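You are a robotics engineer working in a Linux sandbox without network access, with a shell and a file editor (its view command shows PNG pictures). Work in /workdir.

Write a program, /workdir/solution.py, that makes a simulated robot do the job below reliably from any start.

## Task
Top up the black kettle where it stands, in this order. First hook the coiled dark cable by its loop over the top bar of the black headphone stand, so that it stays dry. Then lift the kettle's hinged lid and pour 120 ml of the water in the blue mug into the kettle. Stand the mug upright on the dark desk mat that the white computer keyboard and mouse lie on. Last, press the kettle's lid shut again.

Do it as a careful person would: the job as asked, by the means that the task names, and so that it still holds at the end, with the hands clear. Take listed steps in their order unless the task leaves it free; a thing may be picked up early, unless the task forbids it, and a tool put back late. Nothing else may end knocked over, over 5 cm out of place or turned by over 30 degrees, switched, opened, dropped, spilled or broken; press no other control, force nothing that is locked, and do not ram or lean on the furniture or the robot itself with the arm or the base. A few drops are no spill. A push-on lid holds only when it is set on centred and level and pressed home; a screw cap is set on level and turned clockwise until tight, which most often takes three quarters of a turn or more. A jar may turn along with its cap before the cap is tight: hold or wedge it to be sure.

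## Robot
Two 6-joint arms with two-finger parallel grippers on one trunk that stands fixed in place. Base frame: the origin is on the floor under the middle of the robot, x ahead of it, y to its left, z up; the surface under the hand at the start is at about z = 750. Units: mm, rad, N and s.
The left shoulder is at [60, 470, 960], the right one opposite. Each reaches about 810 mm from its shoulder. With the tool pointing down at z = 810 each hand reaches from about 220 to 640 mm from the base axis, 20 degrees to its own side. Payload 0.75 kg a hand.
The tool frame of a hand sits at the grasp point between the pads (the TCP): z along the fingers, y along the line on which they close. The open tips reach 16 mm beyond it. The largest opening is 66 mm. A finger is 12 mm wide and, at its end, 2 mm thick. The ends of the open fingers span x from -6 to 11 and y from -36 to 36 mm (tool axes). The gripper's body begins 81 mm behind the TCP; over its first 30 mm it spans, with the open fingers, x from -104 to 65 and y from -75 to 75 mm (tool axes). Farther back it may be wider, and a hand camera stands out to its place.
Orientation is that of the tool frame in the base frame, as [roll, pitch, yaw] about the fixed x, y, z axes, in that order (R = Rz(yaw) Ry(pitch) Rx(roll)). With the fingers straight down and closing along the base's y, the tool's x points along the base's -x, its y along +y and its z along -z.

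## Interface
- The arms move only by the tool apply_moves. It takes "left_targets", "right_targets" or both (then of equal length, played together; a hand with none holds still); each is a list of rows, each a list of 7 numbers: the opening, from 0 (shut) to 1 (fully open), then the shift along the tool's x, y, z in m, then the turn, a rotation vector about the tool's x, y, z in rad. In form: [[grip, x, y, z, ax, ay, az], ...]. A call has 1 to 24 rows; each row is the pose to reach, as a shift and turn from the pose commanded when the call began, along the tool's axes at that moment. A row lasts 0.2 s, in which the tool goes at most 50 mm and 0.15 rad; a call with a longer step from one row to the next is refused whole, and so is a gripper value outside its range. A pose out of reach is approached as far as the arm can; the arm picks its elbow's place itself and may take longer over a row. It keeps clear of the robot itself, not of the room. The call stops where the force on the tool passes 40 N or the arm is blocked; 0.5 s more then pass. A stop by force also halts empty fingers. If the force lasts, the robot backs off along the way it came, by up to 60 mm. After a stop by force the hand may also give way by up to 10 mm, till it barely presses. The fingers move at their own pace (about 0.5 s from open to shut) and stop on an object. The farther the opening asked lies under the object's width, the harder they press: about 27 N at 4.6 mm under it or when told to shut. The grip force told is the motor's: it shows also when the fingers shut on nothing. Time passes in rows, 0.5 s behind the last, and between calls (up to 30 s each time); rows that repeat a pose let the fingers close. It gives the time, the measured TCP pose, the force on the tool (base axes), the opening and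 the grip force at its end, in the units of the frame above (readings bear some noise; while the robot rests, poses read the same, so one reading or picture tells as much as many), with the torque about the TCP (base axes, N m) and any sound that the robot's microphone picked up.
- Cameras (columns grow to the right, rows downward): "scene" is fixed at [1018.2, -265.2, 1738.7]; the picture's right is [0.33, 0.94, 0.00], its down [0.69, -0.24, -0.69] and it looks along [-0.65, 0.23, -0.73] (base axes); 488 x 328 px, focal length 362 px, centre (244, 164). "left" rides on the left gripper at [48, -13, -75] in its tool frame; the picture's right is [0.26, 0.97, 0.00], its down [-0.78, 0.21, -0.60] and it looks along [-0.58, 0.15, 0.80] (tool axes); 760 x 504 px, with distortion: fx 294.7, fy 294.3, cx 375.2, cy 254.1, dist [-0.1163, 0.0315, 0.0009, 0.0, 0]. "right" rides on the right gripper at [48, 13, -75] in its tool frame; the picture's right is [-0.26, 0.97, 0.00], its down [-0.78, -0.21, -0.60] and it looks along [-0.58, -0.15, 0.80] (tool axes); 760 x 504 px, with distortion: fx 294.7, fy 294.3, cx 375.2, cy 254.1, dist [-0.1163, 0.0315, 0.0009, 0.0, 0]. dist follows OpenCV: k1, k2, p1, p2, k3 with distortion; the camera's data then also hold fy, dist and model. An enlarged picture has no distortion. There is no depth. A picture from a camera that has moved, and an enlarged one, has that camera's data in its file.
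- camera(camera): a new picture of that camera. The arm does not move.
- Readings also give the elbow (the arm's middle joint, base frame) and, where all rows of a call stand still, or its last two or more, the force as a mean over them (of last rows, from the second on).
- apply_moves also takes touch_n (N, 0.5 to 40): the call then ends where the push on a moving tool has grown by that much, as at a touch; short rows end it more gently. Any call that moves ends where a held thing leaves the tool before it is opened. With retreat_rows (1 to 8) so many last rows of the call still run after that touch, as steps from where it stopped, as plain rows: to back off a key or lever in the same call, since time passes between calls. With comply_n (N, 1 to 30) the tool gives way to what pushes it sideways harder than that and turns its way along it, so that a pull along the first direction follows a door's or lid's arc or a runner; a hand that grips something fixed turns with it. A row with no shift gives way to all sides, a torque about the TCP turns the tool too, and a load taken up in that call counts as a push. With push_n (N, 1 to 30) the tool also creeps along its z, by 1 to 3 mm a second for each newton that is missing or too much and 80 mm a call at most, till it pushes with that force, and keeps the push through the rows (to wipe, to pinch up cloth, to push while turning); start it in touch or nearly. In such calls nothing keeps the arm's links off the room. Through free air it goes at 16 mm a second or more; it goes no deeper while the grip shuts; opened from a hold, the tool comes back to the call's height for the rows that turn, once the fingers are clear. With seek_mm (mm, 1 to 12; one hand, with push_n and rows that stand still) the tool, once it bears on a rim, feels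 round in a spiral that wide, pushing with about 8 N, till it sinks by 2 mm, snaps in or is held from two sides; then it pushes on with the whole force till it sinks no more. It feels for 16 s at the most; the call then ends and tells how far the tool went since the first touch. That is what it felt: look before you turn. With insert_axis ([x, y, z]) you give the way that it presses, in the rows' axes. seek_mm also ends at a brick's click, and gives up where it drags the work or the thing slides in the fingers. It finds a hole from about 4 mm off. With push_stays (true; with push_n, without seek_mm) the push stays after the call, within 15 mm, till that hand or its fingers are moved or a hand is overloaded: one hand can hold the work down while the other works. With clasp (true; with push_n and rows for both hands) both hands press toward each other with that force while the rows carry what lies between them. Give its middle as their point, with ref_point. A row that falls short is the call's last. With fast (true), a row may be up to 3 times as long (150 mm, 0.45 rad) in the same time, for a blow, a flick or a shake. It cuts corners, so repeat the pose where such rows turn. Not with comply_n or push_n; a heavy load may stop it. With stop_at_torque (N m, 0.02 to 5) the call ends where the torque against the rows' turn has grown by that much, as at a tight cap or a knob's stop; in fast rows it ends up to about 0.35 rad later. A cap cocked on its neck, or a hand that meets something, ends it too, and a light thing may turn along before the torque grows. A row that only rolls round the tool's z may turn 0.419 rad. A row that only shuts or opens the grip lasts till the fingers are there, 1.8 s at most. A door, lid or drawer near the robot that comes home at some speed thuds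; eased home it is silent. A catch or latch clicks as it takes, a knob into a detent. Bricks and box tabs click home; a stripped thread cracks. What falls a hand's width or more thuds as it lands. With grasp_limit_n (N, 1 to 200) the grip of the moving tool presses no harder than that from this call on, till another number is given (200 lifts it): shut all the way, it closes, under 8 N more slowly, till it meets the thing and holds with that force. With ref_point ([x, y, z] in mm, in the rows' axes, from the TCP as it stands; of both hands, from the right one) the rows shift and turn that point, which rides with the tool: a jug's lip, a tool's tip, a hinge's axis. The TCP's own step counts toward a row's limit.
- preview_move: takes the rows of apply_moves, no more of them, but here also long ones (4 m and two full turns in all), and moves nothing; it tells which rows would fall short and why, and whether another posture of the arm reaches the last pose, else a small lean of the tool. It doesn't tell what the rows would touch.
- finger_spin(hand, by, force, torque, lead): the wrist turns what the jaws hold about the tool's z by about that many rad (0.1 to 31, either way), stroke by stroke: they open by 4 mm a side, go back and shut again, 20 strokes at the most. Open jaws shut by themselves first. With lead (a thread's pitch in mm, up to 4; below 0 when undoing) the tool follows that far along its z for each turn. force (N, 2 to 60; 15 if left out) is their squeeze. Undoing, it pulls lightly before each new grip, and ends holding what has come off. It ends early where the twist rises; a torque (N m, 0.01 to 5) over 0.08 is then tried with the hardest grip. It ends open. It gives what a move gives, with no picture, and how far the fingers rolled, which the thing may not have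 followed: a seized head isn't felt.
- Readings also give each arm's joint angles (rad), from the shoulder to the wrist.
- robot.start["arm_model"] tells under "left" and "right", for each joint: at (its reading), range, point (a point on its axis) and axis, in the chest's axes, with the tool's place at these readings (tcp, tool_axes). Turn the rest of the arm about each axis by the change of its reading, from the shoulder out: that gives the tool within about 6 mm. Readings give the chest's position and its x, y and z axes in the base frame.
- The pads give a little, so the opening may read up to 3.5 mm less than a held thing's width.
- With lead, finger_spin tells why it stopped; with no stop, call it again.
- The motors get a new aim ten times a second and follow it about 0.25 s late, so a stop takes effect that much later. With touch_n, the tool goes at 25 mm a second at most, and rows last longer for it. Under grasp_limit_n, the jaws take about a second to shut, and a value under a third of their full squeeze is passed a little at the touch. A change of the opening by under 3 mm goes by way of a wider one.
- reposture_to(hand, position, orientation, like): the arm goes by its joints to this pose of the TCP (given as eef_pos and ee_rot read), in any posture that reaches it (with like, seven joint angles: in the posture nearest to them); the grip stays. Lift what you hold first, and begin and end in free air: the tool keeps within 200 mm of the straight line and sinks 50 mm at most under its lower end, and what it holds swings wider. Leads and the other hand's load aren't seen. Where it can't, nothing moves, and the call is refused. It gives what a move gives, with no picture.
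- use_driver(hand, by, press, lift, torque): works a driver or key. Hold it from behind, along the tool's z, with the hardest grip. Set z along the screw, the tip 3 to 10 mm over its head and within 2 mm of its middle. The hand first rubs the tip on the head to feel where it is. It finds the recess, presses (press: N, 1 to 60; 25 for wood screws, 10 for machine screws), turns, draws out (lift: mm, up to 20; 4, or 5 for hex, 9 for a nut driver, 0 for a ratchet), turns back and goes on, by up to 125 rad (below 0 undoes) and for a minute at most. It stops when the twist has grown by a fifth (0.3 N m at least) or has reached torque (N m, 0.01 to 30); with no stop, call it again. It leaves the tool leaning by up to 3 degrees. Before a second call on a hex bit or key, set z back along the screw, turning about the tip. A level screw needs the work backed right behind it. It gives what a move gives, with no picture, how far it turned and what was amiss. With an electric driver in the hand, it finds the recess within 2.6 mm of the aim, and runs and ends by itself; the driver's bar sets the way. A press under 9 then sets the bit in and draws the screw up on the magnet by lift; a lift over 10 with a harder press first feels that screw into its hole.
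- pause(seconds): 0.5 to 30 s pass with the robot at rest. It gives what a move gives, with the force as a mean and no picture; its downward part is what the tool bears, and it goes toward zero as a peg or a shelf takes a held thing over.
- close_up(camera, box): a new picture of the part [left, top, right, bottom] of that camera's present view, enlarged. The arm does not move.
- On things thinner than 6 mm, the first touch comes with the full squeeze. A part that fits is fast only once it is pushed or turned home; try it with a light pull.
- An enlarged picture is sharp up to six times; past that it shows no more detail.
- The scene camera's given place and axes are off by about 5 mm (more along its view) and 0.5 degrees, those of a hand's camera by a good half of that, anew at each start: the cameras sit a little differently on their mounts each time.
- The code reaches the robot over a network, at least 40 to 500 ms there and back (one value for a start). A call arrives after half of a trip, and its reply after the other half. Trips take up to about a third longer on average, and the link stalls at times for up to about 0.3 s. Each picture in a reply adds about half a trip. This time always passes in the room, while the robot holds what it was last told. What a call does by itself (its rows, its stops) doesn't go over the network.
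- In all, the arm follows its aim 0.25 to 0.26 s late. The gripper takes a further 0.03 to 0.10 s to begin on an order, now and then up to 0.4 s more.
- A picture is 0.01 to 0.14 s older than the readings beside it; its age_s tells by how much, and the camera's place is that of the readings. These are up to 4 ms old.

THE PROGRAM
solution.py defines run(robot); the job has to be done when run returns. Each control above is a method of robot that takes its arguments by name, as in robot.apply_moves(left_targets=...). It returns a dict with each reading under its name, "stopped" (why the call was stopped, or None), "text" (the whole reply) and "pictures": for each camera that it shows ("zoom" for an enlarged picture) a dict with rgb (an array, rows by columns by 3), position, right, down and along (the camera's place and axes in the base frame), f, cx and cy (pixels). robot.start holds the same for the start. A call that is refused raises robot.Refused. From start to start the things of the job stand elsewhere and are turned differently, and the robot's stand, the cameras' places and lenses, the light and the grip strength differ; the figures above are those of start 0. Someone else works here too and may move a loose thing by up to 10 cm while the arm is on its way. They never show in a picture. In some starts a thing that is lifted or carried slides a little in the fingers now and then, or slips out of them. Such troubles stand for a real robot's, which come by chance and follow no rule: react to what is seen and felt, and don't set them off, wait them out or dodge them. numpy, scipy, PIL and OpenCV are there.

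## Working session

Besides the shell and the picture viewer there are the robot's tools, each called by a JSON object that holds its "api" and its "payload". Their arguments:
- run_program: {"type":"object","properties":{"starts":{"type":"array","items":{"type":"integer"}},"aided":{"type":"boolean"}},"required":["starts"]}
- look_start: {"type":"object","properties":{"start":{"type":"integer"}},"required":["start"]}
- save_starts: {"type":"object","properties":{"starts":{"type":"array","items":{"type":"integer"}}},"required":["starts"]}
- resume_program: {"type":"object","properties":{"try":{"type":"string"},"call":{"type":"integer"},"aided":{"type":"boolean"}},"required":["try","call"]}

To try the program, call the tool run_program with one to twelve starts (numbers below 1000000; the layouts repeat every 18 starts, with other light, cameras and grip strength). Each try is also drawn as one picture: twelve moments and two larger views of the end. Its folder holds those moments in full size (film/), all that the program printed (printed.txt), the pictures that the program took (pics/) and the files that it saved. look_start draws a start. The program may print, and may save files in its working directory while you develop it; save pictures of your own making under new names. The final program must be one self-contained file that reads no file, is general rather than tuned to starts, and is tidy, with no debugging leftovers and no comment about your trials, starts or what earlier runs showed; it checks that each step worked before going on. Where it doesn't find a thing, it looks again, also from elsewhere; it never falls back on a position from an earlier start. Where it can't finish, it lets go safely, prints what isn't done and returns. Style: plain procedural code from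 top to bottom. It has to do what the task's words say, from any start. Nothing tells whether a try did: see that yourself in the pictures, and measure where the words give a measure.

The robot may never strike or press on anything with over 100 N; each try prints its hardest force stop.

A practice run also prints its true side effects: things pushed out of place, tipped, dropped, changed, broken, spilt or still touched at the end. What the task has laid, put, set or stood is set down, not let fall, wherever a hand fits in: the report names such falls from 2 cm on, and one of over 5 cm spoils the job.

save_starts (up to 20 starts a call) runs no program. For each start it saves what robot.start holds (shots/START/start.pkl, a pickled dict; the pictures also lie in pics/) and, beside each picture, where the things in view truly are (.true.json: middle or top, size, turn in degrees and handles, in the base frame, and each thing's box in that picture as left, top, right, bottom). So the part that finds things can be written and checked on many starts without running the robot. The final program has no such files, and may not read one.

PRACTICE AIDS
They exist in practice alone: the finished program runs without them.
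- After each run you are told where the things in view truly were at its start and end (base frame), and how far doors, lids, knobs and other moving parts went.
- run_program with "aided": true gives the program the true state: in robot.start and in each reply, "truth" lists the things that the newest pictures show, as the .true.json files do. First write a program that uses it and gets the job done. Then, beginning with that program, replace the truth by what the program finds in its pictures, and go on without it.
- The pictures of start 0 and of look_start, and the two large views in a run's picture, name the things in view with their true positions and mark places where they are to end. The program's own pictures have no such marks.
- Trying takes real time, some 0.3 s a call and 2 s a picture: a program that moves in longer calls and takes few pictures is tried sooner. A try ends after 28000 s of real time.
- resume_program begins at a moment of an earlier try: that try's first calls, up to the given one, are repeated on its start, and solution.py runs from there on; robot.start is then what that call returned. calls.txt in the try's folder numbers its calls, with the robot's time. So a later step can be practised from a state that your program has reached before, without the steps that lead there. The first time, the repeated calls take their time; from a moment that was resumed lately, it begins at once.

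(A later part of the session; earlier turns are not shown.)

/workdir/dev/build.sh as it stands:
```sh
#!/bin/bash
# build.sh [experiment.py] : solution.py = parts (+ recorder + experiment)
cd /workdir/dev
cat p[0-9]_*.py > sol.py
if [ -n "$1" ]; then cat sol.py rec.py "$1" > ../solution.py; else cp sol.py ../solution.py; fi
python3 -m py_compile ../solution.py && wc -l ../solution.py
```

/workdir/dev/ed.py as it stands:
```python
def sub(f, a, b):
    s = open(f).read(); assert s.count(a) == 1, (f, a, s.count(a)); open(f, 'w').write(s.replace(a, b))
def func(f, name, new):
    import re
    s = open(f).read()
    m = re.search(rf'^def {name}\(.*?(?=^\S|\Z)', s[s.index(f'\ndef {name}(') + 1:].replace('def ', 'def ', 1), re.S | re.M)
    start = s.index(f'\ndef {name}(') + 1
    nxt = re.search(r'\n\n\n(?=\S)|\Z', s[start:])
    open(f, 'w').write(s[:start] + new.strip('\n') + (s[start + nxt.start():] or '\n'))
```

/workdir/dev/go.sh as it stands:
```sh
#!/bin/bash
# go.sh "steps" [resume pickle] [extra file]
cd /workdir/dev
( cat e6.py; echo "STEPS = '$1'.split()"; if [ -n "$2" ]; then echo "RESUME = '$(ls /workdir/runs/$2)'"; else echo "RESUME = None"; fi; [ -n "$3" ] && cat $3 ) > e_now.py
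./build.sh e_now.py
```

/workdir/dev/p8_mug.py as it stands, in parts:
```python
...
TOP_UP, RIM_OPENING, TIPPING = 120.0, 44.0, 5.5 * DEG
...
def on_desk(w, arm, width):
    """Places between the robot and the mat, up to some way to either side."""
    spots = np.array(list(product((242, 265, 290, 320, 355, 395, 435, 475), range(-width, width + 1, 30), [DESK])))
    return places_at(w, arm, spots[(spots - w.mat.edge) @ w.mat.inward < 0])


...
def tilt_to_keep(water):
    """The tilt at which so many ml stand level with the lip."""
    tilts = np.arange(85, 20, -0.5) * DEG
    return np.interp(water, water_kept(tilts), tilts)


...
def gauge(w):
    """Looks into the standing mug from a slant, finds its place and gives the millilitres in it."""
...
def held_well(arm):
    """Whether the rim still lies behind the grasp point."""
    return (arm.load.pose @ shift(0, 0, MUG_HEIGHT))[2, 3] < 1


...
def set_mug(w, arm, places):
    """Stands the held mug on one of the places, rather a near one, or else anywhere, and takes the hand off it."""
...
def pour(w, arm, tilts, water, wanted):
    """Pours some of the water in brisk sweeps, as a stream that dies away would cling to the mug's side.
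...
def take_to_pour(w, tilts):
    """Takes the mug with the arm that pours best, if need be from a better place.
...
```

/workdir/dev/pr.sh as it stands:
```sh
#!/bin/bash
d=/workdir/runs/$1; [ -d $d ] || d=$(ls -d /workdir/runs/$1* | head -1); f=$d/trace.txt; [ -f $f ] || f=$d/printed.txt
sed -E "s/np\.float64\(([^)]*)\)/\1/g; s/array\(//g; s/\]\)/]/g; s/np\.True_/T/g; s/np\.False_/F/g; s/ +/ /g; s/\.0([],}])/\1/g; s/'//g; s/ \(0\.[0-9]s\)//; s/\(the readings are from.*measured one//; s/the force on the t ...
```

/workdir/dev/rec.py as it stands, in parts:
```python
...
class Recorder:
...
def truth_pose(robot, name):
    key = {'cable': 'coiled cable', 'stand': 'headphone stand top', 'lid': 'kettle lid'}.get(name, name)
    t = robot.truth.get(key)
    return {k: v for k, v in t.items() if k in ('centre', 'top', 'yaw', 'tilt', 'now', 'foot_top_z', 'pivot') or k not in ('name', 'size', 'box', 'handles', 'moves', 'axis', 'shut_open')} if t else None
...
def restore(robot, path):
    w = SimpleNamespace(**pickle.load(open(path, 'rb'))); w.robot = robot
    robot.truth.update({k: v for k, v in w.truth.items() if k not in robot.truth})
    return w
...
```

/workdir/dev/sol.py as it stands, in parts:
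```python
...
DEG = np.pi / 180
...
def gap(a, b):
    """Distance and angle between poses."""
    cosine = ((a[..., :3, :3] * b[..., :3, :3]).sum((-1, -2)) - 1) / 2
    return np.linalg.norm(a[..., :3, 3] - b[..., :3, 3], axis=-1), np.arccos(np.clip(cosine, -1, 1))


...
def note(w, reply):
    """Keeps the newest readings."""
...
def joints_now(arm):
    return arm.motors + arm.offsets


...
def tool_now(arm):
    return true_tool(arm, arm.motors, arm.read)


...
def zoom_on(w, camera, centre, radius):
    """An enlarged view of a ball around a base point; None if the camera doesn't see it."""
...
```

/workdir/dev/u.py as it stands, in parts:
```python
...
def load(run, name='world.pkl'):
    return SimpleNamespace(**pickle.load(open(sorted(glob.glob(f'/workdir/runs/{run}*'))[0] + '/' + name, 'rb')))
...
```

```bash
cd /workdir/dev; ./pr.sh 040_start104 | grep -v -E "refit|watch|travel" | awk '/\[1[45][0-9]\]|\[16[0-9]\]/' | cut -c1-260
```

```text
 [140] glide 10 left -> ([-0.23 0.6  1.56] F [4.7 -1.8 6.3] w 43.8)
 [141] fit_mug -> (left 295 0 [0.72 0.62])
 [141] confirm mug -> (True 0.56 [579.0 275.2 154.6] 753.9 {[559 291 800] 152 t0})
 [142] glide 10 left -> ([-0.36 -1.42 0.27] F [2.9 0.6 5.4] w 43.8)
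 [143] grip 0 left -> 8.0
 [144] glide 4 left -> ([-3.89 -0.01 -13.0] F [-1.6 1.4 -13.5] w 7.6)
 [146] fit_mug -> (scene 2384 1.7 [0.82 0.88])
 [146] fit_mug -> (scene 2384 1.7 [0.82 0.88])
 [146] fit_mug -> (scene 2384 1.7 [0.82 0.88])
 [146] fit_mug -> (scene 2384 1.7 [0.82 0.88])
 [146] fit_mug -> (left 295 1.7 [0.47 0.38])
 [146] seat_mug left -> (True 1.7 [6. 36. -11.] [0.45 0.04 -0.89] w 7.6 bend 75 F 14 {[555 289 805] 154 t1})
 [147] glide 8 left -> ([-1.01 -0.11 -3.92] F [-1.3 -0.4 -14.1] w 7.6)
 [149] fit_mug -> (scene 2336 0.4 [0.81 0.88])
 [149] fit_mug -> (scene 2336 0.4 [0.82 0.89])
 [149] fit_mug -> (scene 2336 0.4 [0.8  0.88])
 [149] fit_mug -> (scene 2336 0.4 [0.81 0.88])
 [149] fit_mug -> (left 295 0.4 [0.47 0.38])
 [149] seat_mug left -> (True 0.4 [6. 36. -11.] [0.45 0.04 -0.89] w 7.6 bend 73 F 14 {[552 287 841] 155 t1})
 [149] pourings 400 left -> (-0.4 [136.  68.2 80. ])
 [153] fit_mug -> (scene 2184 25.3 [0.49 0.7 ])
 [153] fit_mug -> (scene 2184 25.3 [0.49 0.7 ])
 [153] fit_mug -> (scene 2184 25.3 [0.49 0.7 ])
 [153] fit_mug -> (scene 2184 25.3 [0.49 0.7 ])
 [153] fit_mug -> (left 295 25.3 [0.47 0.4 ])
 [153] seat_mug left -> (True 25.3 [6. 36. -10.] [0.45 0.03 -0.89] w 7.5 bend 56 F 28 {[447 106 1019] 74 t25})
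 [154] fit_kettle -> (True 0.68 [396.9 28.7 -174.3] 79.4 {[340 28 1006] now: 81.9})
 [154] pourings 400 left -> (-0.41 [136.  68.7 80. ])
 [157] fit_mug -> (scene 2162 41 [0.27 0.61])
 [157] fit_mug -> (scene 2162 40.9 [0.27 0.6 ])
 [157] fit_mug -> (scene 2162 40.9 [0.27 0.6 ])
 [157] fit_mug -> (scene 2162 40.9 [0.27 0.61])
 [157] fit_mug -> (left 295 41 [0.43 0.26])
 [157] seat_mug left -> (True 41 [6. 36. -11.] [0.45 0.01 -0.89] w 7.3 bend 61 F 2 {[448 33 1016] 63 t41})
 [158] fit_kettle -> (True 0.68 [396.1 29.  -174.3] 79.4 {[340 28 1006] now: 81.9})
 [158] over_kettle left -> True (3.3s)
 [158] sweep_to_keep 87.7 60.1 0.7330382858376184 -> 78.1
 [159] glide 5 left -> ([0.47 0.48 -3.18] F [6.6 -3.9 2.4] w 7.3)
 [161] settings left -> (-0.55 [577.9 247.8 140. ])
 [165] fit_mug -> (scene 2271 6.2 [0.84 0.83])
 [165] fit_mug -> (scene 2271 6.2 [0.83 0.83])
 [165] fit_mug -> (scene 2271 6.2 [0.83 0.83])
 [165] fit_mug -> (scene 2271 6.1 [0.84 0.84])
 [165] fit_mug -> (left 295 6.2 [0.48 0.44])
 [165] seat_mug left -> (True 6.2 [6. 37. -9.] [0.36 0.03 -0.93] w 6.5 bend 63 F 22 {[564 260 859] 145 t7})
 [166] glide 8 left -> ([0.46 -0.52 1.84] F [-24 7 -2.9] w 6.5)
 [168] fit_mug -> (scene 2345 0.5 [0.86 0.93])
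 [168] fit_mug -> (scene 2345 0.5 [0.86 0.93])
 [168] fit_mug -> (scene 2345 0.5 [0.86 0.93])
 [168] fit_mug -> (scene 2345 0.5 [0.86 0.93])
 [168] fit_mug -> (left 295 0.5 [0.48 0.43])
 [168] seat_mug left -> (True 0.5 [6. 37. -9.] [0.36 0.03 -0.93] w 6.5 bend 60 F 25 {[560 264 818] 145 t1})
 [169] glide 2.5 left -> ([1.44 0.19 6.58] F [5.2 0.6 9.5] w 6.4)
```

```bash
cd /workdir/dev; cat > e7.py <<'EOF'
def run(robot):
    robot = Recorder(robot)
    L = pickle.load(open('/workdir/runs/040_start104/log.pkl', 'rb'))
    w = restore(robot, '/workdir/runs/040_start104/fail.pkl'); arm = w.arms['left']
    rows = L[161][1]['left_targets']
    k = int(np.argmax([np.linalg.norm(r[4:]) for r in rows]))
    print(np.array(rows)); print('peak row', k)
    note(w, robot.start); q0 = joints_now(arm); t0 = tool_now(arm); print('q0', q0 / DEG, truth_pose(robot, 'mug'))
    r = note(w, robot.apply_moves(left_targets=rows[:k + 1]))
    print(r['text'][:1500]); print(truth_pose(robot, 'mug'))
    print('q', joints_now(arm) / DEG, gap(t0, tool_now(arm))[1] / DEG, np.linalg.norm(rows[k][4:]) / DEG)
    r = robot.camera(camera='scene'); print(truth_pose(robot, 'mug'))
    zoom_on(w, 'scene', tool_now(arm)[:3, 3], 140)
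    r = robot.camera(camera='left'); print(truth_pose(robot, 'mug'))
EOF
./build.sh e7.py
```

```text
2112 ../solution.py
```

{"api": "resume_program", "payload": {"try": "040_start104", "call": 160, "aided": true}}

```text
start 104: the program ran to its end; ended at 401 s after 4 calls; force stops 0; side effects: mug blue tipped; mug blue is still touched; picture: runs/041_start104/film.png
truly, at the start (base frame, mm): coiled cable middle [259.0, -167.0, 757.0], turned -48.0 degrees; headphone stand top [404.0, -349.0, 1020.0], turned -137.0 degrees; kettle lid middle [390.0, 35.0, 949.0], turned to -0.0 degrees (shut 0.0, open 82.0); mug middle [336.0, 344.0, 797.0], turned 31.0 degrees; kettle middle [362.0, 32.0, 848.0], turned -172.0 degrees; desk mat middle [666.0, 355.0, 751.0], turned -91.0 degrees; kettle switch middle [325.0, 124.0, 772.0], turned to -0.0 degrees (shut 0.0, open 14.0); headphone stand middle [410.0, -355.0, 890.0], turned -137.0 degrees
truly, at the end (base frame, mm): coiled cable middle [395.0, -343.0, 977.0], turned -138.0 degrees; headphone stand top [404.0, -349.0, 1020.0], turned -137.0 degrees; kettle lid middle [340.0, 28.0, 1006.0], turned to 81.9 degrees (shut 0.0, open 82.0); mug middle [468.0, -1.0, 1038.0], turned 51.0 degrees; kettle middle [362.0, 32.0, 848.0], turned -172.0 degrees; desk mat middle [666.0, 355.0, 751.0], turned -91.0 degrees; headphone stand middle [410.0, -355.0, 890.0], turned -137.0 degrees; computer mouse middle [737.0, 90.0, 767.0], turned -112.0 degrees; number pad comma key middle [708.0, 173.0, 759.0], slid to -0.0 (shut 0.0, open 2.0)
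truly, parts that move: kettle lid turns from 0 (shut) to 82 (open) degrees: -0 at the start, -0 to 82 on the way, 81.9 at the end; kettle switch turns from 0 (shut) to 14 (open) degrees: -0 at the start, -0 to -0 on the way, 0 at the end; menu key slides from 0 (shut) to 2 (open) mm: -0 at the start, -0 to -0 on the way, -0 at the end; right ctrl key slides from 0 (shut) to 2 (open) mm: -0 at the start, -0 to -0 on the way, -0 at the end; right alt key slides from 0 (shut) to 2 (open) mm: -0 at the start, -0 to -0 on the way, -0 at the end; arrow left key slides from 0 (shut) to 2 (open) mm: -0 at the start, -0 to -0 on the way, -0 at the end; arrow down key slides from 0 (shut) to 2 (open) mm: -0 at the start, -0 to -0 on the way, -0 at the end; arrow right key slides from 0 (shut) to 2 (open) mm: -0 at the start, -0 to -0 on the way, -0 at the end
[[ 0.    0.01 -0.01  0.01  0.09  0.03  0.05]
 [ 0.    0.01 -0.02  0.    0.15  0.05  0.08]
 [ 0.    0.02 -0.03 -0.    0.21  0.06  0.11]
 [ 0.    0.02 -0.04 -0.01  0.31  0.08  0.16]
 [ 0.    0.03 -0.04 -0.02  0.41  0.11  0.21]
 [ 0.    0.03 -0.04 -0.02  0.51  0.14  0.26]
 [ 0.    0.03 -0.04 -0.03  0.61  0.15  0.31]
 [ 0.    0.03 -0.04 -0.03  0.61  0.15  0.31]
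 [ 0.    0.03 -0.03 -0.02  0.55  0.15  0.28]
 [ 0.    0.02 -0.03 -0.01  0.49  0.13  0.25]
 [ 0.    0.02 -0.03 -0.    0.39  0.1   0.2 ]
 [ 0.    0.02 -0.03  0.    0.28  0.08  0.15]
 [ 0.    0.01 -0.03  0.    0.19  0.05  0.1 ]
 [ 0.    0.01 -0.02  0.    0.1   0.03  0.05]
 [ 0.    0.01 -0.02 -0.02  0.03  0.    0.02]]
peak row 6
q0 [40.01 22.09 73.77 41.78 47.14 68.01] {'centre': [444.0, 28.0, 1007.0], 'yaw': 68.0, 'tilt': 40, 'foot_top_z': [928.0, 1086.0]}
time: 400.4
left_eef_pos: [453.4, 14.0, 1095.8]
left_ee_rot: [-1.669, -0.295, -2.779]
left_force: [17.1, -14.8, -6.0]
left_wrist_torque: [0.31, 0.03, 0.23]
left_width: 5.3
left_finger_force: 25.5
left_joint angles: [0.684, 0.304, 0.0, 1.658, 1.993, 0.611, -0.265]
left_elbow: [171.4, 377.4, 1228.5]
right_eef_pos: [175.8, -304.9, 1168.0]
right_ee_rot: [-3.123, 0.065, -2.199]
right_force: [0.1, 1.0, -0.1]
right_wrist_torque: [-0.01, 0.0, 0.02]
right_width: 22.2
right_finger_force: 0.0
right_joint angles: [0.981, -0.489, 0.0, 1.669, -0.023, 1.899, 0.03]
right_elbow: [13.0, -540.3, 1253.4]
left joints allow a turn about the tool's z of: [2.793, -3.316]
chest position: [-0.1, -0.1, 959.9]
chest axes: [[1.0, 0.0, -0.0001], [0.0, 1.0, 0.0], [0.0001, 0.0, 1.0]]
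{'centre': [468.0, -2.0, 1037.0], 'yaw': 51.0, 'tilt': 72, 'foot_top_z': [961.0, 1113.0]}
q [ 40.12  17.62  94.97 113.69  32.93 -15.98] 35.60617507900375 40.17788287163679
{'centre': [468.0, -2.0, 1037.0], 'yaw': 51.0, 'tilt': 73, 'foot_top_z': [961.0, 1114.0]}
{'centre': [468.0, -1.0, 1038.0], 'yaw': 51.0, 'tilt': 73, 'foot_top_z': [961.0, 1114.0]}
```

```bash
cd /workdir; ls runs/041_start104/pics; cat runs/041_start104/calls.txt | tail -5
```

```text
194_scene.json
194_scene.png
195_zoom.json
195_zoom.png
196_left.json
196_left.png
160 398.4 s pause
161 400.4 s apply_moves
162 400.4 s camera
163 400.6 s close_up
164 400.6 s camera
```

View /workdir/runs/041_start104/pics/195_zoom.png

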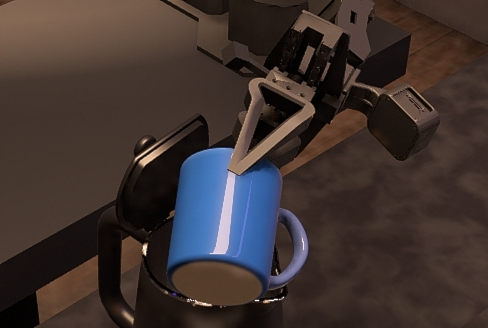

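View /workdir/runs/041_start104/pics/196_left.png

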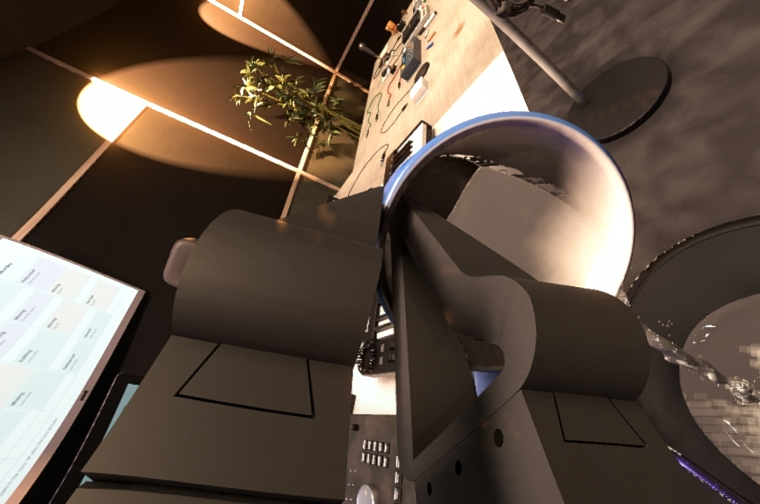

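```bash
cd /workdir/dev; cat > x.py <<'EOF'
from ed import *
func('p8_mug.py', 'top_up', '''
def top_up(w):
    """What leaves the mug counts as poured only as far as the sweeps account for it.
    Where they fall short, the next ones aim further: at first by little, as water can't be taken back."""
    water, poured, further, trust = gauge(w), 0.0, 0.0, 0.25
    for _ in range(6):
        wanted, made = TOP_UP - poured + further, 0.0
        if water < wanted + 15:
            raise RuntimeError("there is too little water in the mug")
        tilts = np.linspace(min(tilt_to_keep(water) - 7 * DEG, 42 * DEG), tilt_to_keep(water - wanted) + 6 * DEG, 5)
        arm, ends = take_to_pour(w, tilts)
        if arm.load:
            made = pour(w, arm, tilts, water, wanted)
        if arm.load:
            set_mug(w, arm, ends if made == 1 and held_well(arm) else on_desk(w, arm, 420))
        before, water = water, gauge(w)
        poured += min(before - water, made * (wanted + 20))
        if poured > TOP_UP - 8:
            print(f"poured {poured:.0f} ml")
            return
        if made == 1:
            further, trust = min(trust * (wanted - before + water), 22), 0.8
    raise RuntimeError(f"only {poured:.0f} ml are poured")
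''')
EOF
python3 x.py; ./pr.sh 040_start125 | grep -v -E "fit_mug|refit|watch" | grep -n -B6 -A5 STOP | cut -c1-220
```

```text
102- [127] glide 4 right -> ([-0.99 -4.51 -15.5] F [-0.1 0.8 -13.8] w 6.0)
103- [129] seat_mug right -> (True 2.2 [6. -35. -12.] [0.45 -0.  -0.89] w 6 bend 65 F 14 {[260 90 799] 19 t2})
104- [130] glide 8 right -> ([-0.88 -1.31 -6.76] F [0.5 6.5 -13.5] w 6.0)
105- [132] seat_mug right -> (True 1 [6. -35. -11.] [0.45 -0.  -0.89] w 6 bend 65 F 15 {[259 89 831] 19 t1})
106-CHECKPOINT take_mug call 132
107- [132] pourings 400 right -> (-0.27 [168.  103.4 55. ])
108: STOP call 134 stopped in row 5 (right hand): force at 40 N 
109- [137] seat_mug right -> (True 19.3 [6. -35. -11.] [0.46 -0.01 -0.89] w 6 bend 44 F 24 {[286 190 978] 27 t19})
110- [138] fit_kettle -> (True 0.67 [357.7 -58.7  107.2] 81.7 {[339 -3 1006] now: 81.7})
111- [138] pourings 400 right -> (-0.26 [168.  103.5 55. ])
112: STOP call 139 stopped in row 6 (right hand): force at 40 N 
113- [142] seat_mug right -> (True 16.6 [6. -35. -11.] [0.46 -0.01 -0.89] w 6 bend 45 F 23 {[294 178 971] 26 t17})
114- [143] fit_kettle -> (True 0.67 [357.8 -58.6 107.1] 81.6 {[339 -3 1006] now: 81.7})
115- [143] pourings 400 right -> (-0.26 [168.  103.5 55. ])
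116: STOP call 144 stopped in row 8 (right hand): force at 40 N 
117- [147] seat_mug right -> (True 13.6 [6. -35. -11.] [0.45 -0.01 -0.89] w 6 bend 45 F 12 {[309 161 967] 26 t13})
118- [148] fit_kettle -> (True 0.67 [357.8 -58.8 107.2] 81.7 {[339 -3 1006] now: 81.7})
119- [148] pourings 400 right -> (-0.26 [168.  103.5 55. ])
120- [153] seat_mug right -> (True 35.9 [5. -35. -8.] [0.39 -0.02 -0.92] w 5.2 bend 71 F 21 {[467 -161 1146] 29 t36})
121- [154] fit_kettle -> (True 0.66 [357.8 -58.6 107.2] 81.8 {[339 -3 1006] now: 81.7})
```

```bash
cd /workdir/dev; cat p4_plan.py
```

```text
# ---------------------------------------------------------------- keeping clear
# Arms and what they hold are sets of balls: rows of x, y, z and radius.

FINGER = np.array([(x, 1.2 - 0.075 * z + r, z, r) for z in (14, 9, 2, -8, -21, -37, -56) for r in [3.5 - 0.157 * z]
                   for x in np.linspace(0.33 * z - 10.3 + r, 15.5 - 0.47 * z - r, 3)])
PALM = np.array([(x, y, -83, 16) for x in (-11, 16) for y in (-61, -37, -12, 12, 37, 61)]
                + [(50, y, -80, 19) for y in (-18, 18)] + [(-5, 0, z, 41) for z in (-120, -160, -200)]
                + [(-85, y, z, 27) for y in (-10, 10) for z in (-108, -128)] + [(-50, 0, -135, 28)], float)
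LOADS = {"mug": np.array([(0, 0, z, 40) for z in (35, 55, 68)] + [(*p, 9) for p in spaced(arc(32, 88), 16)[0]]
                         + [(*p, 9) for p in spaced(arc(32, 8), 16)[0]] + [(*a, 8) for a, _, _ in MUG.rods]),
         "cable": np.array([(*p, 6) for p in spaced(arc(COIL, COIL_Z), 9)[0]]
                           + [(x, y, 6, 7) for x in (44, 56, 68, 80) for y in (-12, 12)])}
PLATFORM = np.array([182, 842])   # the front and the top of the robot's stand


def has(arm, name):
    return arm.load is not None and arm.load.name == name


def finger_balls(width):
    one = FINGER + [0, width / 2, 0, 0]
    return np.vstack([one, one * [1, -1, 1, 1]])


def carried(pose, balls):
    at = placed(pose, balls[:, :3])
    return np.concatenate([at, np.broadcast_to(balls[:, 3:], at.shape[:-1] + (1,))], -1)


def arm_balls(arm, q):
    """Balls of the hand's body, the forearm and the upper arm."""
    shoulder, elbow, _, tool = links(arm, q)
    return np.concatenate([carried(tool, PALM), carried(elbow, np.array([(0, 0, z, 38.0) for z in range(0, 300, 45)])),
                           carried(shoulder, np.array([(0, 0, z, 42.0) for z in (170, 235)]))], -2)


def in_the_way(arm, camera):
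    """Balls of an arm that may block another camera's sight than its own, and of the cable in its hand."""
    q, balls = joints_now(arm), [np.zeros((0, 4))]
    if camera != arm.hand:
        balls += [arm_balls(arm, q), carried(tool_at(arm, q), finger_balls(arm.width))]
    if has(arm, "cable"):
        balls.append(carried(tool_at(arm, q) @ arm.load.pose, LOADS["cable"] + [0, 0, 0, 1.5]))
    return np.vstack(balls)


def obstacles(w):
    """The things in the room by name, as (shape, pose)."""
    held = [arm.load.name for arm in w.arms.values() if arm.load]
    found = {name: (SHAPES[name], pose) for name, pose in w.things.items() if name not in held}
    if "kettle" in found:
        found["lid"] = (LID, lid_pose(w.things["kettle"], w.lid))
    return found


def room_left(w, arm, balls, skip=()):
    """Least distance, over the last but one axis, of balls from everything that isn't skipped."""
    at, radius = balls[..., :3], balls[..., 3]
    over = np.stack([at[..., 0] - PLATFORM[0], at[..., 2] - PLATFORM[1]], -1)
    free = np.minimum(np.linalg.norm(over.clip(min=0), axis=-1), np.hypot(at[..., 0] + 60, at[..., 1]) - 90)
    if "desk" not in skip:
        free = np.minimum(free, at[..., 2] - DESK)
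    if w.mat is not None:
        free = np.minimum(free, np.maximum(w.mat.clutter[cell_of(at)], at[..., 2] - DESK - 45))
    for other in w.arms.values():
        free = np.minimum(free, np.linalg.norm(at - other.shoulder + 30 * Z, axis=-1) - 85)
        if other is not arm:
            _, elbow, _, tool = links(other, joints_now(other))
            bulk = [carried(tool, np.array([(0, 0, -30, 70.0), (-20, 0, -120, 105)])),
                    carried(elbow, np.array([(0, 0, z, 55.0) for z in (0, 80, 160, 240)]))]
            if other.load:
                bulk.append(carried(tool @ other.load.pose, np.array([(10, 0, 45, 80.0)])))
            for *centre, size in np.vstack(bulk):
                free = np.minimum(free, np.linalg.norm(at - centre, axis=-1) - size)
    for name, (shape, pose) in obstacles(w).items():
        if name not in skip:
            local = placed(inverse(pose), at)
            near = np.linalg.norm(local - shape.middle, axis=-1) < shape.size + radius + 50
            free[near] = np.minimum(free[near], distance_to(shape, local[near]))
    return np.minimum((free - radius).min(-1), 50)


def clearance(w, arm, q, width=None, touched=(), load=None, skip=()):
    """Room around the arm; the fingers and the load may meet what is `touched`, and nothing minds what is skipped."""
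    tool, load = tool_at(arm, q), load or arm.load
    front = carried(tool, finger_balls(arm.opening if width is None else width))
    if load:
        front = np.concatenate([front, carried(tool @ load.pose, LOADS[load.name])], -2)
        skip = (*skip, load.name)
    return np.minimum(room_left(w, arm, front, (*touched, *skip)), room_left(w, arm, arm_balls(arm, q), skip))


def joint_path(arm, poses):
    """Joint angles along rows of poses, and the least room that each row leaves the joints (below 0: no way)."""
    q, room = joints_for(arm, poses)
    jump = np.abs(np.diff(q, axis=-2)).max((-1, -2))
    return q, np.where(jump < 1.0, room.min(-1), -1)


def tilt_of(pose):
    return np.arccos(np.clip(pose[..., 2, 2], -1, 1))


def mug_tilt(arm, q):
    if has(arm, "mug"):
        return tilt_of(tool_at(arm, q) @ arm.load.pose)
    return np.zeros(q.shape[:-1])


def righted(mug, share=1.0):
    """The mug's pose with a share of its tilt taken out, turning about the middle of its rim."""
    top = mug[:3, 3] + MUG_HEIGHT * mug[:3, 2]
    return shift(top) @ turn(unit(np.cross(mug[:3, 2], Z)), share * tilt_of(mug)) @ shift(-top) @ mug


def carries(arm, goal):
    """Joint paths that turn and tilt the held mug smoothly, bowed this way or that; short and upright ones first."""
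    top = arm.load.pose @ shift(0, 0, MUG_HEIGHT)
    ends = tool_at(arm, np.array([joints_now(arm), goal])) @ top
    tilts = unit(np.cross(ends[:, 2, :3], Z)) * tilt_of(ends)[:, None]
    level = ends @ turn(unit(tilts), -tilt_of(ends))
    yaws = np.arctan2(level[:, 1, 0], level[:, 0, 0])
    random, count = np.random.default_rng(0), 1500
    steady, boldness = np.linspace(0, 1, 41), np.linspace(0, 1, count)[:, None] ** 0.5
    bow = boldness * np.sin(np.pi * steady)
    moved, turned = steady + bow * random.uniform(-0.3, 0.3, (2, count, 1))
    delay = random.uniform(0.1, 5, (count, 1)) * (1 if tilt_of(ends[1]) > tilt_of(ends[0]) else -1)
    tilt = tilts[0] + (np.expm1(delay * steady) / np.expm1(delay))[..., None] * (tilts[1] - tilts[0])
    detour = random.normal([0, 0, 70], 80, (count, 1, 3)) * np.sqrt(bow * boldness)[..., None]
    swing = wrap(yaws[1] - yaws[0])
    swing = swing - 2 * np.pi * np.sign(swing) * (np.arange(count) % 2)[:, None]
    tops = (shift(ends[0, :3, 3] + moved[..., None] * (ends[1, :3, 3] - ends[0, :3, 3]) + detour)
            @ turn(Z, yaws[0] + turned * swing) @ turn(unit(tilt), np.linalg.norm(tilt, axis=-1)))
    q, room = joint_path(arm, tops @ inverse(top))
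    steps = np.abs(np.diff(q, axis=1)).max(-1)
    length = np.linalg.norm(np.diff(tops[..., :3, 3], axis=1), axis=-1).sum(1) + 100 * steps.sum(1) + 600 * steps.max(1)
    return q[ranked(300 * ease(room + 4 * DEG, 16 * DEG) - length - 700 * tilt_of(tops).mean(1), 400)]


def straightened(way, clear):
    """A dense joint path through waypoints that leaves out those that it can."""
    path, at = [], 0
    while at < len(way) - 1:
        ahead = next(k for k in range(len(way) - 1, at, -1) if k == at + 1 or clear(joint_line(way[at], way[k])))
        path.append(joint_line(way[at], way[ahead]))
        at = ahead
    return np.vstack(path)


def by_trees(arm, goal, clear):
    """A joint path to a goal, found by growing a random tree from either end; None if they don't meet."""
    start, random = joints_now(arm), np.random.default_rng(0)
    trees = [(start, None)], [(goal, None)]

    def nearest(tree, q):
        return min(tree, key=lambda node: np.abs((node[0] - q) * [3, 3, 2, 1, 1, 0.5]).sum())
    for count in range(1500):
        ours, theirs = trees[count % 2], trees[1 - count % 2]
        aim = start + random.random() * (goal - start) + random.normal(size=6) * [0.4, 0.5, 0.5, 0.6, 0.6, 0.6]
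        node = nearest(ours, aim)
        q = node[0] + (aim - node[0]) * min(1, random.uniform(0.1, 0.6) / np.abs(aim - node[0]).max())
        if mug_tilt(arm, q) > 8 * DEG:
            mug = tool_at(arm, q) @ arm.load.pose
            q = joints_for(arm, righted(mug, random.uniform(0.2, 1)) @ inverse(arm.load.pose))[0]
        if not clear(joint_line(node[0], q)):
            continue
        ours.append((q, node))
        meeting = nearest(theirs, q)
        if clear(joint_line(q, meeting[0])):
            way = []
            for node in (ours[-1], meeting)[::1 - 2 * (count % 2)]:
                way.reverse()
                while node:
                    way.append(node[0])
                    node = node[1]
            return straightened(way, clear)
    return None


def route(w, arm, goal):
    """A joint path through free air to a goal, or None. Only near its ends may it have as little room as they have."""
    ends = np.array([joints_now(arm), goal])
    end_room, end_joints, end_tilt = clearance(w, arm, ends), joint_room(arm, ends), mug_tilt(arm, ends)
    plain = carries(arm, goal) if has(arm, "mug") else [joint_line(*ends)]

    def clear(path):
        away = np.maximum(np.abs(path[:, None] - ends).max(-1) - 0.1, 0)
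        return ((joint_room(arm, path) >= np.minimum(0, (end_joints - 0.02 + 0.1 * away).min(1))).all()
                and (mug_tilt(arm, path) <= np.maximum(12 * DEG, (end_tilt + 0.05 - 0.2 * away).max(1))).all()
                and (clearance(w, arm, path) >= np.minimum(margin, (end_room - 1.5 + 40 * away).min(1))).all())
    for margin in (25, 14):
        path = next(filter(clear, plain), None)
        path = by_trees(arm, goal, clear) if path is None else path
        if path is not None:
            return path
    return None


def travel(w, arm, goal, pace=45.0):
    """Goes through free air to a joint goal; tells whether it got there."""
    path = route(w, arm, goal)
    return path is not None and not follow(w, arm, path, pace)


def glide(w, arm, poses, pace=15.0, **options):
    """Takes the tool along straight lines through poses; tells why it didn't get there, if so."""
    poses = [tool_now(arm), *np.reshape(poses, (-1, 4, 4))]
    q, room = joints_for(arm, np.vstack([between(a, b)[1:] for a, b in zip(poses, poses[1:])]))
    if room.min() < -3.5 * DEG or np.abs(np.diff(np.vstack([joints_now(arm), q]), axis=0)).max() > 0.7:
        return "out of reach"
    return follow(w, arm, q, pace, **options)
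```

```bash
cd /workdir/dev; cat p5_look.py p6_cable.py p7_lid.py
```

```text
# ---------------------------------------------------------------- choosing poses, and looking again
# Choices are weighed by their worth: 0 for a perfect one, less for a worse one, minus infinity for an impossible one.

def grid(*axes):
    """All combinations of angles given in degrees."""
    return [part.ravel() * DEG for part in np.meshgrid(*axes, indexing="ij")]


def ranked(worth, count):
    """Indices of the best few that are possible at all."""
    best = np.argsort(-worth)[:count]
    return best[np.isfinite(worth[best])]


def ease(room, enough):
    """A cost for too little room: 0 with enough of it, -1 with none, and impossible below that."""
    return np.where(room > 0, -(1 - np.minimum(room / enough, 1)) ** 2, -np.inf)


SURE = 0.45   # the support from which a thing counts as seen


def nearest_arm(w, name):
    return min(w.arms.values(), key=lambda arm: np.linalg.norm(arm.shoulder - w.things[name][:3, 3]))


def other_arm(w, arm):
    return next(other for other in w.arms.values() if other is not arm)


def rest(w, arm):
    if np.abs(joints_now(arm) - rest_joints(arm)).max() < 4 * DEG:
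        return
    if not (travel(w, arm, rest_joints(arm)) or travel(w, arm, rest_joints(arm))):
        raise RuntimeError(f"the {arm.hand} arm finds no way back")


def watch(w, arm, target, distance, elevations=(50, 65, 80), bearings=range(0, 360, 30)):
    """A view of a target by the hand's camera from one of these directions; None if the arm can't get there."""
    bearing, elevation, roll = grid(bearings, elevations, np.arange(0, 360, 30))
    toward = np.cos(elevation)[:, None] * heading(bearing) + np.sin(elevation)[:, None] * Z
    way = unit(distance * Z - w.on_tool[arm.hand][:3, 3])
    askew = shift(0, 0, distance) @ turn(unit(np.cross(way, Z)), np.arccos(way[2])) @ shift(0, 0, -distance)
    q, room = joints_for(arm, aimed(target + distance * toward, target, roll) @ askew)
    sight = target + np.linspace(65, distance, 7)[:, None] * toward[:, None]
    blocked = behind_balls(in_the_way(other_arm(w, arm), arm.hand), sight[:, -1], target)
    for shape, pose in parts_of(w, "kettle", w.things["kettle"]):
        blocked |= distance_to(shape, placed(inverse(pose), sight)).min(-1) < 22
    worth = (ease(room, 15 * DEG) + ease(clearance(w, arm, q) - 15, 25)
             - 0.15 * np.abs(q - joints_now(arm)).max(-1) - blocked)
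    for k in ranked(worth, 3):
        if travel(w, arm, q[k], 20 if arm.load else 45):
            return take(w, arm.hand)
    return None


def refit(w, name, view):
    """A thing's pose as a view shows it about where it was; None if it doesn't."""
    pose = fit_standing(w, name, [view], w.things[name], (7, 4, 2.5, 1.5), (8, 8, 2, 0.1))
    if name != "mug":
        return pose if support([view], parts_of(w, name, pose), blockers_for(w, name), 1.5) > SURE else None
    mug, rim, _ = fit_mug(view, pose, (5, 3, 1.5), (0.002, 0.002))
    return by_handle([view], shift(mug[:3, 3] - pose[:3, 3]) @ pose, blockers_for(w, name)) if rim > 0.3 else None


def from_afar(w, name, beyond=0):
    """The scene camera's enlarged view of a thing's last place, if it has one."""
    return zoom_on(w, "scene", (w.things[name] @ shift(SHAPES[name].middle))[:3, 3], SHAPES[name].size + beyond)


def confirm(w, name, view):
    """Whether a thing is still about where it was: the hand's view fits it anew, or the scene camera vouches for it."""
    pose = refit(w, name, view)
    if pose is not None:
        w.things[name] = pose
        return True
    afar = from_afar(w, name)
    pose = refit(w, name, afar) if afar else None
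    return pose is not None and np.all(np.less(gap(pose, w.things[name]), (8, 12 * DEG)))


def look_near(w, arm, name):
    """Whether the scene camera or the hand's, which goes round till it sees it, finds a thing near its last place."""
    near, found = w.things[name][:3, 3], False
    for number, side in enumerate((0, 0, 90, 270, 180, 45, 315)):
        aim = w.things[name][:3, 3] + SHAPES[name].middle[2] * Z + (not found) * 50 * heading(side * DEG)
        bearings = np.arange(0, 360, 30) if number < 3 else side + np.arange(120, 241, 30)
        view = watch(w, arm, aim, 170 + SHAPES[name].size, bearings=bearings) if number else take(w, arm.hand)
        pose, share = search(w, name, [seen for seen in (view, from_afar(w, name, 90)) if seen], near)
        if share > SURE:
            w.things[name], found = pose, True
            if view and support([view], parts_of(w, name, pose), blockers_for(w, name), 1.5) > SURE:
                break
    return found


def look_for(w, arm, name):
    """Finds a thing anew, near where it was last or else anywhere on the desk."""
    if look_near(w, arm, name):
        return
    rest(w, arm)
    pose, _ = search(w, name, scan_desk(w))
    if pose is not None:
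        w.things[name] = pose
    if pose is None or not look_near(w, arm, name):
        raise RuntimeError(f"the {name} can't be found")


def find_things(w):
    """Finds the mat and the things in the survey, and takes further views while anything is missing."""
    names = ("kettle", "mug", "stand", "cable")
    spots = [(x, y, DESK + 60) for x in (330, 520) for y in (-380, 280, -120, 60)]
    while True:
        if w.mat is None:
            w.mat = find_mat(w)
            if w.mat:
                calibrate(w)
        for name in names:
            if name not in w.things:
                pose, share = search(w, name, w.views)
                if share > SURE:
                    w.things[name] = pose
        missing = [name for name in names if name not in w.things] + ["mat"] * (w.mat is None)
        if not missing:
            return
        if not spots:
            raise RuntimeError("can't find the " + " or the ".join(missing))
        for spot in (spots.pop(0), spots.pop(0)):
            arm = w.arms["left" if spot[1] > 0 else "right"]
            goal = joints_for(arm, aimed(np.array([spot[0] - 60, 0.7 * spot[1] - 110 * arm.side, 1100]), spot, 0.0))[0]
            if not follow(w, arm, joint_line(joints_now(arm), goal), 45):
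                w.views.append(take(w, arm.hand))
            follow(w, arm, joint_line(joints_now(arm), rest_joints(arm)), 45)


def close_in(w, arm, name, stages):
    """Takes the hand through poses given in a thing's axes, looking before each whether the thing is still there."""
    planned, way = w.things[name], []
    if not travel(w, arm, joints_for(arm, planned @ stages[0])[0]):
        return False
    for number, stage in enumerate(stages[1:], 2):
        way.append(tool_now(arm))
        if (not confirm(w, name, take(w, arm.hand)) or gap(planned, w.things[name])[1] > 25 * DEG
                or glide(w, arm, w.things[name] @ stage, 10, learn=number < len(stages))
                or gap(tool_now(arm), w.things[name] @ stage)[0] > 9):
            glide(w, arm, way[::-1], 12, learn=False)
            return False
    return True


# ---------------------------------------------------------------- the cable

COIL_OPENING, COIL_RELEASE = 38.0, 22.0
THREAD = np.array([(98, 0, 288), (82, 0, 281), (66, 0, 272), (52, 0, 264), (38, 0, 261), (26, 0, 257),
                   (24, 0, 251)], float)


def cable_grasps():
    """Tool poses in the cable's axes with one finger inside the coil and the tips just over the desk."""
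    around, tilt, flip = grid(np.arange(45, 316, 15), (-42, -35, -25, -12, 0, 12, 25, 35, 42), (0, 180))
    poses = (shift(COIL * heading(around)) @ turn(Z, around - np.pi / 2) @ turn(Y, np.pi + tilt) @ turn(Z, flip)
             @ shift(-1.5, 0, -11))
    lowest = placed(poses, np.array([[-5.0, 0, 16], [8, 0, 16]]))[..., 2].min(-1)
    return shift(0, 0, 1.0 - lowest) @ poses


def threadings(stand):
    """Rows of the cable's poses that take its loop over the tip of the bar, and the cost of each row."""
    face, spin, lean, skew = grid((-90, 90), np.arange(0, 360, 20), (0, 12, 24), (-24, -12, 0, 12, 24))
    facing = turn(Z, skew) @ turn(Y, face - lean) @ turn(Z, spin) @ shift(0, 0, -COIL_Z)
    askew = np.hypot(lean - 12 * DEG, skew) / (30 * DEG)
    return stand @ shift(THREAD) @ facing[:, None], -0.5 * askew ** 2 - 0.1 * (1 + facing[:, 2, 0]) ** 2


def hangings(w, arm, holds, count):
    """For poses of the cable in the hand: the best worth of hanging it, and the tool's poses for that.
    A coil that is held at its top would stay on the finger."""
    rows, liking = threadings(w.things["stand"])
    tools = inverse(holds)
    poses = rows @ (shift(4 * unit(tools[:, :3, 3] * [1, 1, 0])) @ tools)[:, None, None]
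    leave = poses[:, :, -1:] @ shift(0, 0, np.array([-15.0, -35, -60]))
    q, room = joint_path(arm, np.concatenate([poses, leave], 2))
    on_top = np.maximum(poses[:, :, -1, 2, 3] - rows[:, -1, 2, 3], 0) / COIL
    worth = liking + ease(room, 15 * DEG) - on_top ** 2
    best = np.full(len(holds), -np.inf), np.zeros((len(holds), len(THREAD), 4, 4))
    for k, hold in enumerate(holds):
        tried = ranked(worth[k], count)
        if len(tried):
            way, load = q[k, tried], SimpleNamespace(name="cable", pose=hold)
            opened = carried(tool_at(arm, way[:, len(THREAD) - 1:]), finger_balls(COIL_RELEASE))
            total = (worth[k, tried] + ease(clearance(w, arm, way, touched=["stand"], load=load).min(-1) - 5, 20)
                     + ease(clearance(w, arm, way[:, :len(THREAD) - 1], 12, load=load).min(-1) - 1, 10)
                     + ease(room_left(w, arm, opened, ["cable"]).min(-1), 12))
            best[0][k], best[1][k] = total.max(), poses[k, tried[total.argmax()]]
    return best


def plan_cable(w, arm):
    """The grasp, in the cable's axes, that is best for both taking it up and hanging it."""
    grasps = cable_grasps()
    q, room = joint_path(arm, shift(0, 0, np.array([0.0, 30, 70])) @ w.things["cable"] @ grasps[:, None])
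    fingers = carried(tool_at(arm, q), finger_balls(COIL_OPENING))
    worth = (ease(room, 12 * DEG) + ease(room_left(w, arm, arm_balls(arm, q)).min(-1) - 4, 20)
             + ease(room_left(w, arm, fingers, ["cable", "desk"]).min(-1) - 3, 15))
    tried = ranked(worth, 150)
    if not len(tried):
        return None
    total = worth[tried] + hangings(w, arm, inverse(grasps[tried]), 40)[0]
    return grasps[tried[total.argmax()]] if np.isfinite(total.max()) else None


def take_cable(w, arm):
    """Tries to pinch the coil and lift it; tells whether the hand has it."""
    grasp = plan_cable(w, arm)
    if grasp is None:
        return False
    arm.opening = COIL_OPENING
    if not close_in(w, arm, "cable", shift(0, 0, np.array([75.0, 28, -1])) @ grasp):
        return False
    hold = inverse(tool_now(arm)) @ w.things["cable"]
    if not 3 < grip(w, arm, 0) < 18:
        grip(w, arm, COIL_OPENING)
    glide(w, arm, shift(0, 0, 70) @ tool_now(arm), 12)
    if 3 < arm.width < 18:
        arm.load = SimpleNamespace(name="cable", pose=hold)
    return arm.load is not None


def seat_cable(arm, view):
    """Fits the way that the coil sits in the fingers; tells whether it is still there."""
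    def moved(x):
        return view.tool @ shift(x[3:]) @ twist(np.r_[x[:3], 0, 0, 0]) @ arm.load.pose
    if arm.width < 3:
        return False
    view = SimpleNamespace(**{**vars(view), "screen": view.screen[:0]})
    pose = moved(fit_outline([view], lambda x: [(CABLE, moved(x))], [0.08, 0.15, 0.12, 3, 1.5, 3], (5, 3, 2)))
    if support([view], [(CABLE, pose)], (), 1.5) > 0.27:
        arm.load.pose = inverse(view.tool) @ pose
    return True


def thread_cable(w, arm):
    """Tries to take the loop over the bar and let it go there; tells whether it got that far."""
    seat_cable(arm, take(w, arm.hand))
    worth, poses = hangings(w, arm, arm.load.pose[None], 400)
    if not np.isfinite(worth[0]):
        return False
    loops = inverse(w.things["stand"]) @ poses[0] @ arm.load.pose
    if not travel(w, arm, joints_for(arm, poses[0, 0])[0], 30):
        return False
    for ahead in (loops[:2], loops[2:]):
        view, before = take(w, arm.hand), tool_now(arm)
        if not seat_cable(arm, view) or not confirm(w, "stand", view):
            return False
        way = w.things["stand"] @ ahead @ inverse(arm.load.pose)
        if glide(w, arm, way, 8) or gap(tool_now(arm), way[-1])[0] > 10 or arm.width < 3:
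            glide(w, arm, np.concatenate([way[-2::-1], [before]]), 8, learn=False)
            return False
    grip(w, arm, COIL_RELEASE)
    arm.load = None
    del w.things["cable"]
    glide(w, arm, tool_now(arm) @ shift(0, 0, -60), 8)
    return True


def hanging_support(w, view):
    """How well a view shows the cable's loop around the bar, hanging in the likeliest way that isn't edge on."""
    def hung(x):
        return (w.things["stand"] @ shift(x[0], 0, BAR) @ turn(Z, x[1]) @ turn(X, x[2])
                @ shift(0, 0, x[4] + BAR_RADIUS + COIL_HALF - COIL) @ turn(Y, x[3] + np.pi / 2))
    guesses = [np.array([along, swing * DEG, rock * DEG, 0, 0])
               for along, swing, rock in product(range(-22, 60, 6), range(-36, 37, 18), range(-40, 41, 20))]
    guesses = [x for x in guesses if abs(unit(view.pose[:3, 3] - hung(x)[:3, 3]) @ hung(x)[:3, 2]) > 0.45]
    guesses.sort(key=lambda x: -support([view], [(LOOP, hung(x))], (), 3))
    fits = [guess + fit_outline([view], lambda x: [(LOOP, hung(guess + x))], [5, 0.2, 0.2, 0.15, 2], (4, 3, 2))
            for guess in guesses[:5]]
    return max([support([view], [(LOOP, hung(x))], (), 1.5) for x in fits], default=0.0)


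def cable_hangs(w, arm):
    """Looks at the bar, from more than one side if need be."""
    for sides in ((-25, -12, 0, 12, 25), (-45, -30, 135, 150), (30, 45, 210, 225), (0, 165, 180, 195)):
        stand = w.things["stand"]
        bearings = np.arctan2(stand[1, 0], stand[0, 0]) / DEG + np.array(sides)
        view = watch(w, arm, (stand @ shift(20, 0, BAR - 25))[:3, 3], 130, (0, 15, 30, 45), bearings)
        if view and not confirm(w, "stand", view):
            look_for(w, arm, "stand")
        if view and hanging_support(w, view) > 0.37:
            return True
    return False


def hang_cable(w):
    arm = nearest_arm(w, "stand")
    for _ in range(6):
        if arm.load or take_cable(w, arm):
            if thread_cable(w, arm):
                if cable_hangs(w, arm):
                    return rest(w, arm)
                w.things["cable"] = shift(w.things["stand"][:3, 3])
            elif arm.width > 3:
                look_for(w, arm, "stand")
                continue
        arm.load = None
        look_for(w, arm, "cable")
    raise RuntimeError("the cable doesn't get onto the bar")


# ---------------------------------------------------------------- the lid

KNOB_OPENING, LID_WIDE = 48.0, 70 * DEG


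def swings(w, arm, first, last):
    """The best way to take the knob from one angle of the lid to another: its worth and (around, tilt, last tilt)."""
    around, tilt, slip = grid(np.arange(0, 360, 15), np.arange(-60, 61, 12), np.arange(-60, 61, 15))
    keep = np.abs(tilt + slip) < 65 * DEG
    choices = np.column_stack([around, tilt, tilt + slip])[keep]
    angles = np.linspace(first, last, 6)
    poses = knob_poses(w.things["kettle"], choices, angles)
    back = shift(0, 0, np.array([-25.0, -50]))
    q, room = joint_path(arm, np.concatenate([poses[:, :1] @ back[::-1], poses, poses[:, -1:] @ back], 1))
    askew = np.abs(np.sin(choices[:, 0]))
    worth = ease(room, 15 * DEG) - 0.25 * askew ** 2 - 0.3 * (choices[:, 1:] ** 2).sum(1) - 0.2 * slip[keep] ** 2
    tried = ranked(worth, 150)
    if not len(tried):
        return -np.inf, None
    total, known = worth[tried], w.lid
    for column, w.lid in enumerate(np.r_[first, first, angles, last, last]):
        total = total + ease(clearance(w, arm, q[tried, column], KNOB_OPENING, touched=["lid"]) - 3, 15) / 4
    w.lid = known
    return total.max(), choices[tried[total.argmax()]]


def knob_poses(kettle, choices, angles):
    """Tool poses that hold the knob at each angle of the lid, while it swivels between the pads."""
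    share = (angles - angles[0]) / (angles[-1] - angles[0])
    tilt = choices[..., 1:2] + (choices[..., 2:] - choices[..., 1:2]) * share
    knob = lid_pose(kettle, angles) @ shift(KNOB)
    return knob @ turn(Z, choices[..., :1]) @ turn(Y, np.pi + tilt) @ shift(-1.5, 0, -3)


def see_lid(w, arm):
    """Looks at the kettle from above and finds its place and the angle of its lid."""
    for attempt in range(3):
        view = watch(w, arm, w.things["kettle"][:3, 3] + (RIM + 30) * Z, 150 + 30 * attempt, (35, 50, 65))
        if view and fit_kettle(w, view):
            return
        look_for(w, arm, "kettle")
    raise RuntimeError("the kettle's lid can't be seen")


def lid_support(view, kettle, angle):
    """A lid that is nearly shut counts only as far as its knob shows, as its edge is much like the kettle's rim."""
    lid = lid_pose(kettle, angle)
    whole, knob = (support([view], [(shape, lid)], [(KETTLE, kettle)], 2) for shape in (LID, LID_KNOB))
    return whole if angle > 20 * DEG else min(whole, 2 * knob)


def fit_kettle(w, view):
    """Fits the kettle's place and the angle of its lid to a view, if it shows them; in doubt the lid is as it was."""
    def parts(x):
        kettle = shift(x[:3]) @ body @ turn(Z, x[3])
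        return [(KETTLE, kettle), (LID, lid_pose(kettle, angle + x[4]))]
    body, angle, blockers = w.things["kettle"], w.lid, blockers_for(w, "kettle")
    body = parts(fit_outline([view], lambda x: parts(x)[:1], [8, 8, 2, 0.1, 0.1], (7, 4, 2.5), blockers))[0][1]
    angle = max(np.arange(0, 86, 2) * DEG,
                key=lambda a: lid_support(view, body, a) + 0.15 * np.exp(-((a - w.lid) / 0.3) ** 2))
    x = fit_outline([view], parts, [4, 4, 2, 0.05, 0.05], (4, 2.5, 1.5), blockers)
    if support([view], parts(x), blockers, 1.5) < SURE - 0.05:
        return False
    w.things["kettle"], w.lid = parts(x)[0][1], angle + x[4]
    return True


def swing_lid(w, last):
    """Tries to take the lid by its knob to an angle, and lets go; gives the arm that did it."""
    for arm in w.arms.values():
        rest(w, arm)
    plans = {hand: swings(w, arm, w.lid, last) for hand, arm in w.arms.items()}
    arm = w.arms[max(plans, key=lambda hand: plans[hand][0])]
    worth, choice = plans[arm.hand]
    if not np.isfinite(worth):
        raise RuntimeError("neither arm can work the kettle's lid")
    poses = knob_poses(np.eye(4), choice, np.linspace(w.lid, last, 12))
    arm.opening = KNOB_OPENING
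    if close_in(w, arm, "kettle", poses[0] @ shift(0, 0, np.array([-75.0, -35, 0]))):
        gripped = 15 < grip(w, arm, 0, grasp_limit_n=10) < 29
        if gripped and not glide(w, arm, w.things["kettle"] @ poses[1:], 8, learn=False):
            w.lid = last
        grip(w, arm, KNOB_OPENING, grasp_limit_n=200)
        glide(w, arm, tool_now(arm) @ shift(0, 0, -50), 10)
    return arm


def open_lid(w):
    for _ in range(4):
        arm = swing_lid(w, LID_OPEN - 2 * DEG)
        see_lid(w, arm)
        if w.lid > LID_WIDE:
            return rest(w, arm)
    raise RuntimeError("the kettle's lid doesn't open")


def press_lid(w, arm):
    """Presses the knob straight down with the shut fingertips."""
    tilt, around = grid((0, 12, 24), np.arange(0, 360, 15))
    tips = shift(KNOB + 3 * Z) @ turn(Z, around) @ turn(Y, np.pi + tilt) @ shift(-1.5, 0, -16)
    stages = shift(0, 0, np.array([50.0, 15, 2])) @ tips[:, None]
    q, room = joint_path(arm, w.things["kettle"] @ stages)
    worth = ease(room, 25 * DEG) + ease(clearance(w, arm, q, 0, touched=["lid"]).min(-1) - 3, 15) - 2 * tilt ** 2
    arm.opening = 0
    for k in ranked(worth - 0.1 * np.abs(q[:, 0] - joints_now(arm)).max(-1), 1):
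        if close_in(w, arm, "kettle", stages[k]):
            over = tool_now(arm)
            glide(w, arm, shift(0, 0, -10) @ over, 2, learn=False)
            glide(w, arm, shift(0, 0, 50) @ over, 10)


def shut_lid(w):
    for _ in range(4):
        arm = swing_lid(w, 0.0) if w.lid > 8 * DEG else nearest_arm(w, "kettle")
        if w.lid <= 8 * DEG:
            press_lid(w, arm)
        see_lid(w, arm)
        if w.lid < 3.5 * DEG:
            return rest(w, arm)
    raise RuntimeError("the kettle's lid doesn't shut")
```

```bash
cd /workdir/dev; ./go.sh "survey find_things hang_cable open_lid top_up mug_to_mat shut_lid" ""
```

```text
2161 ../solution.py
```

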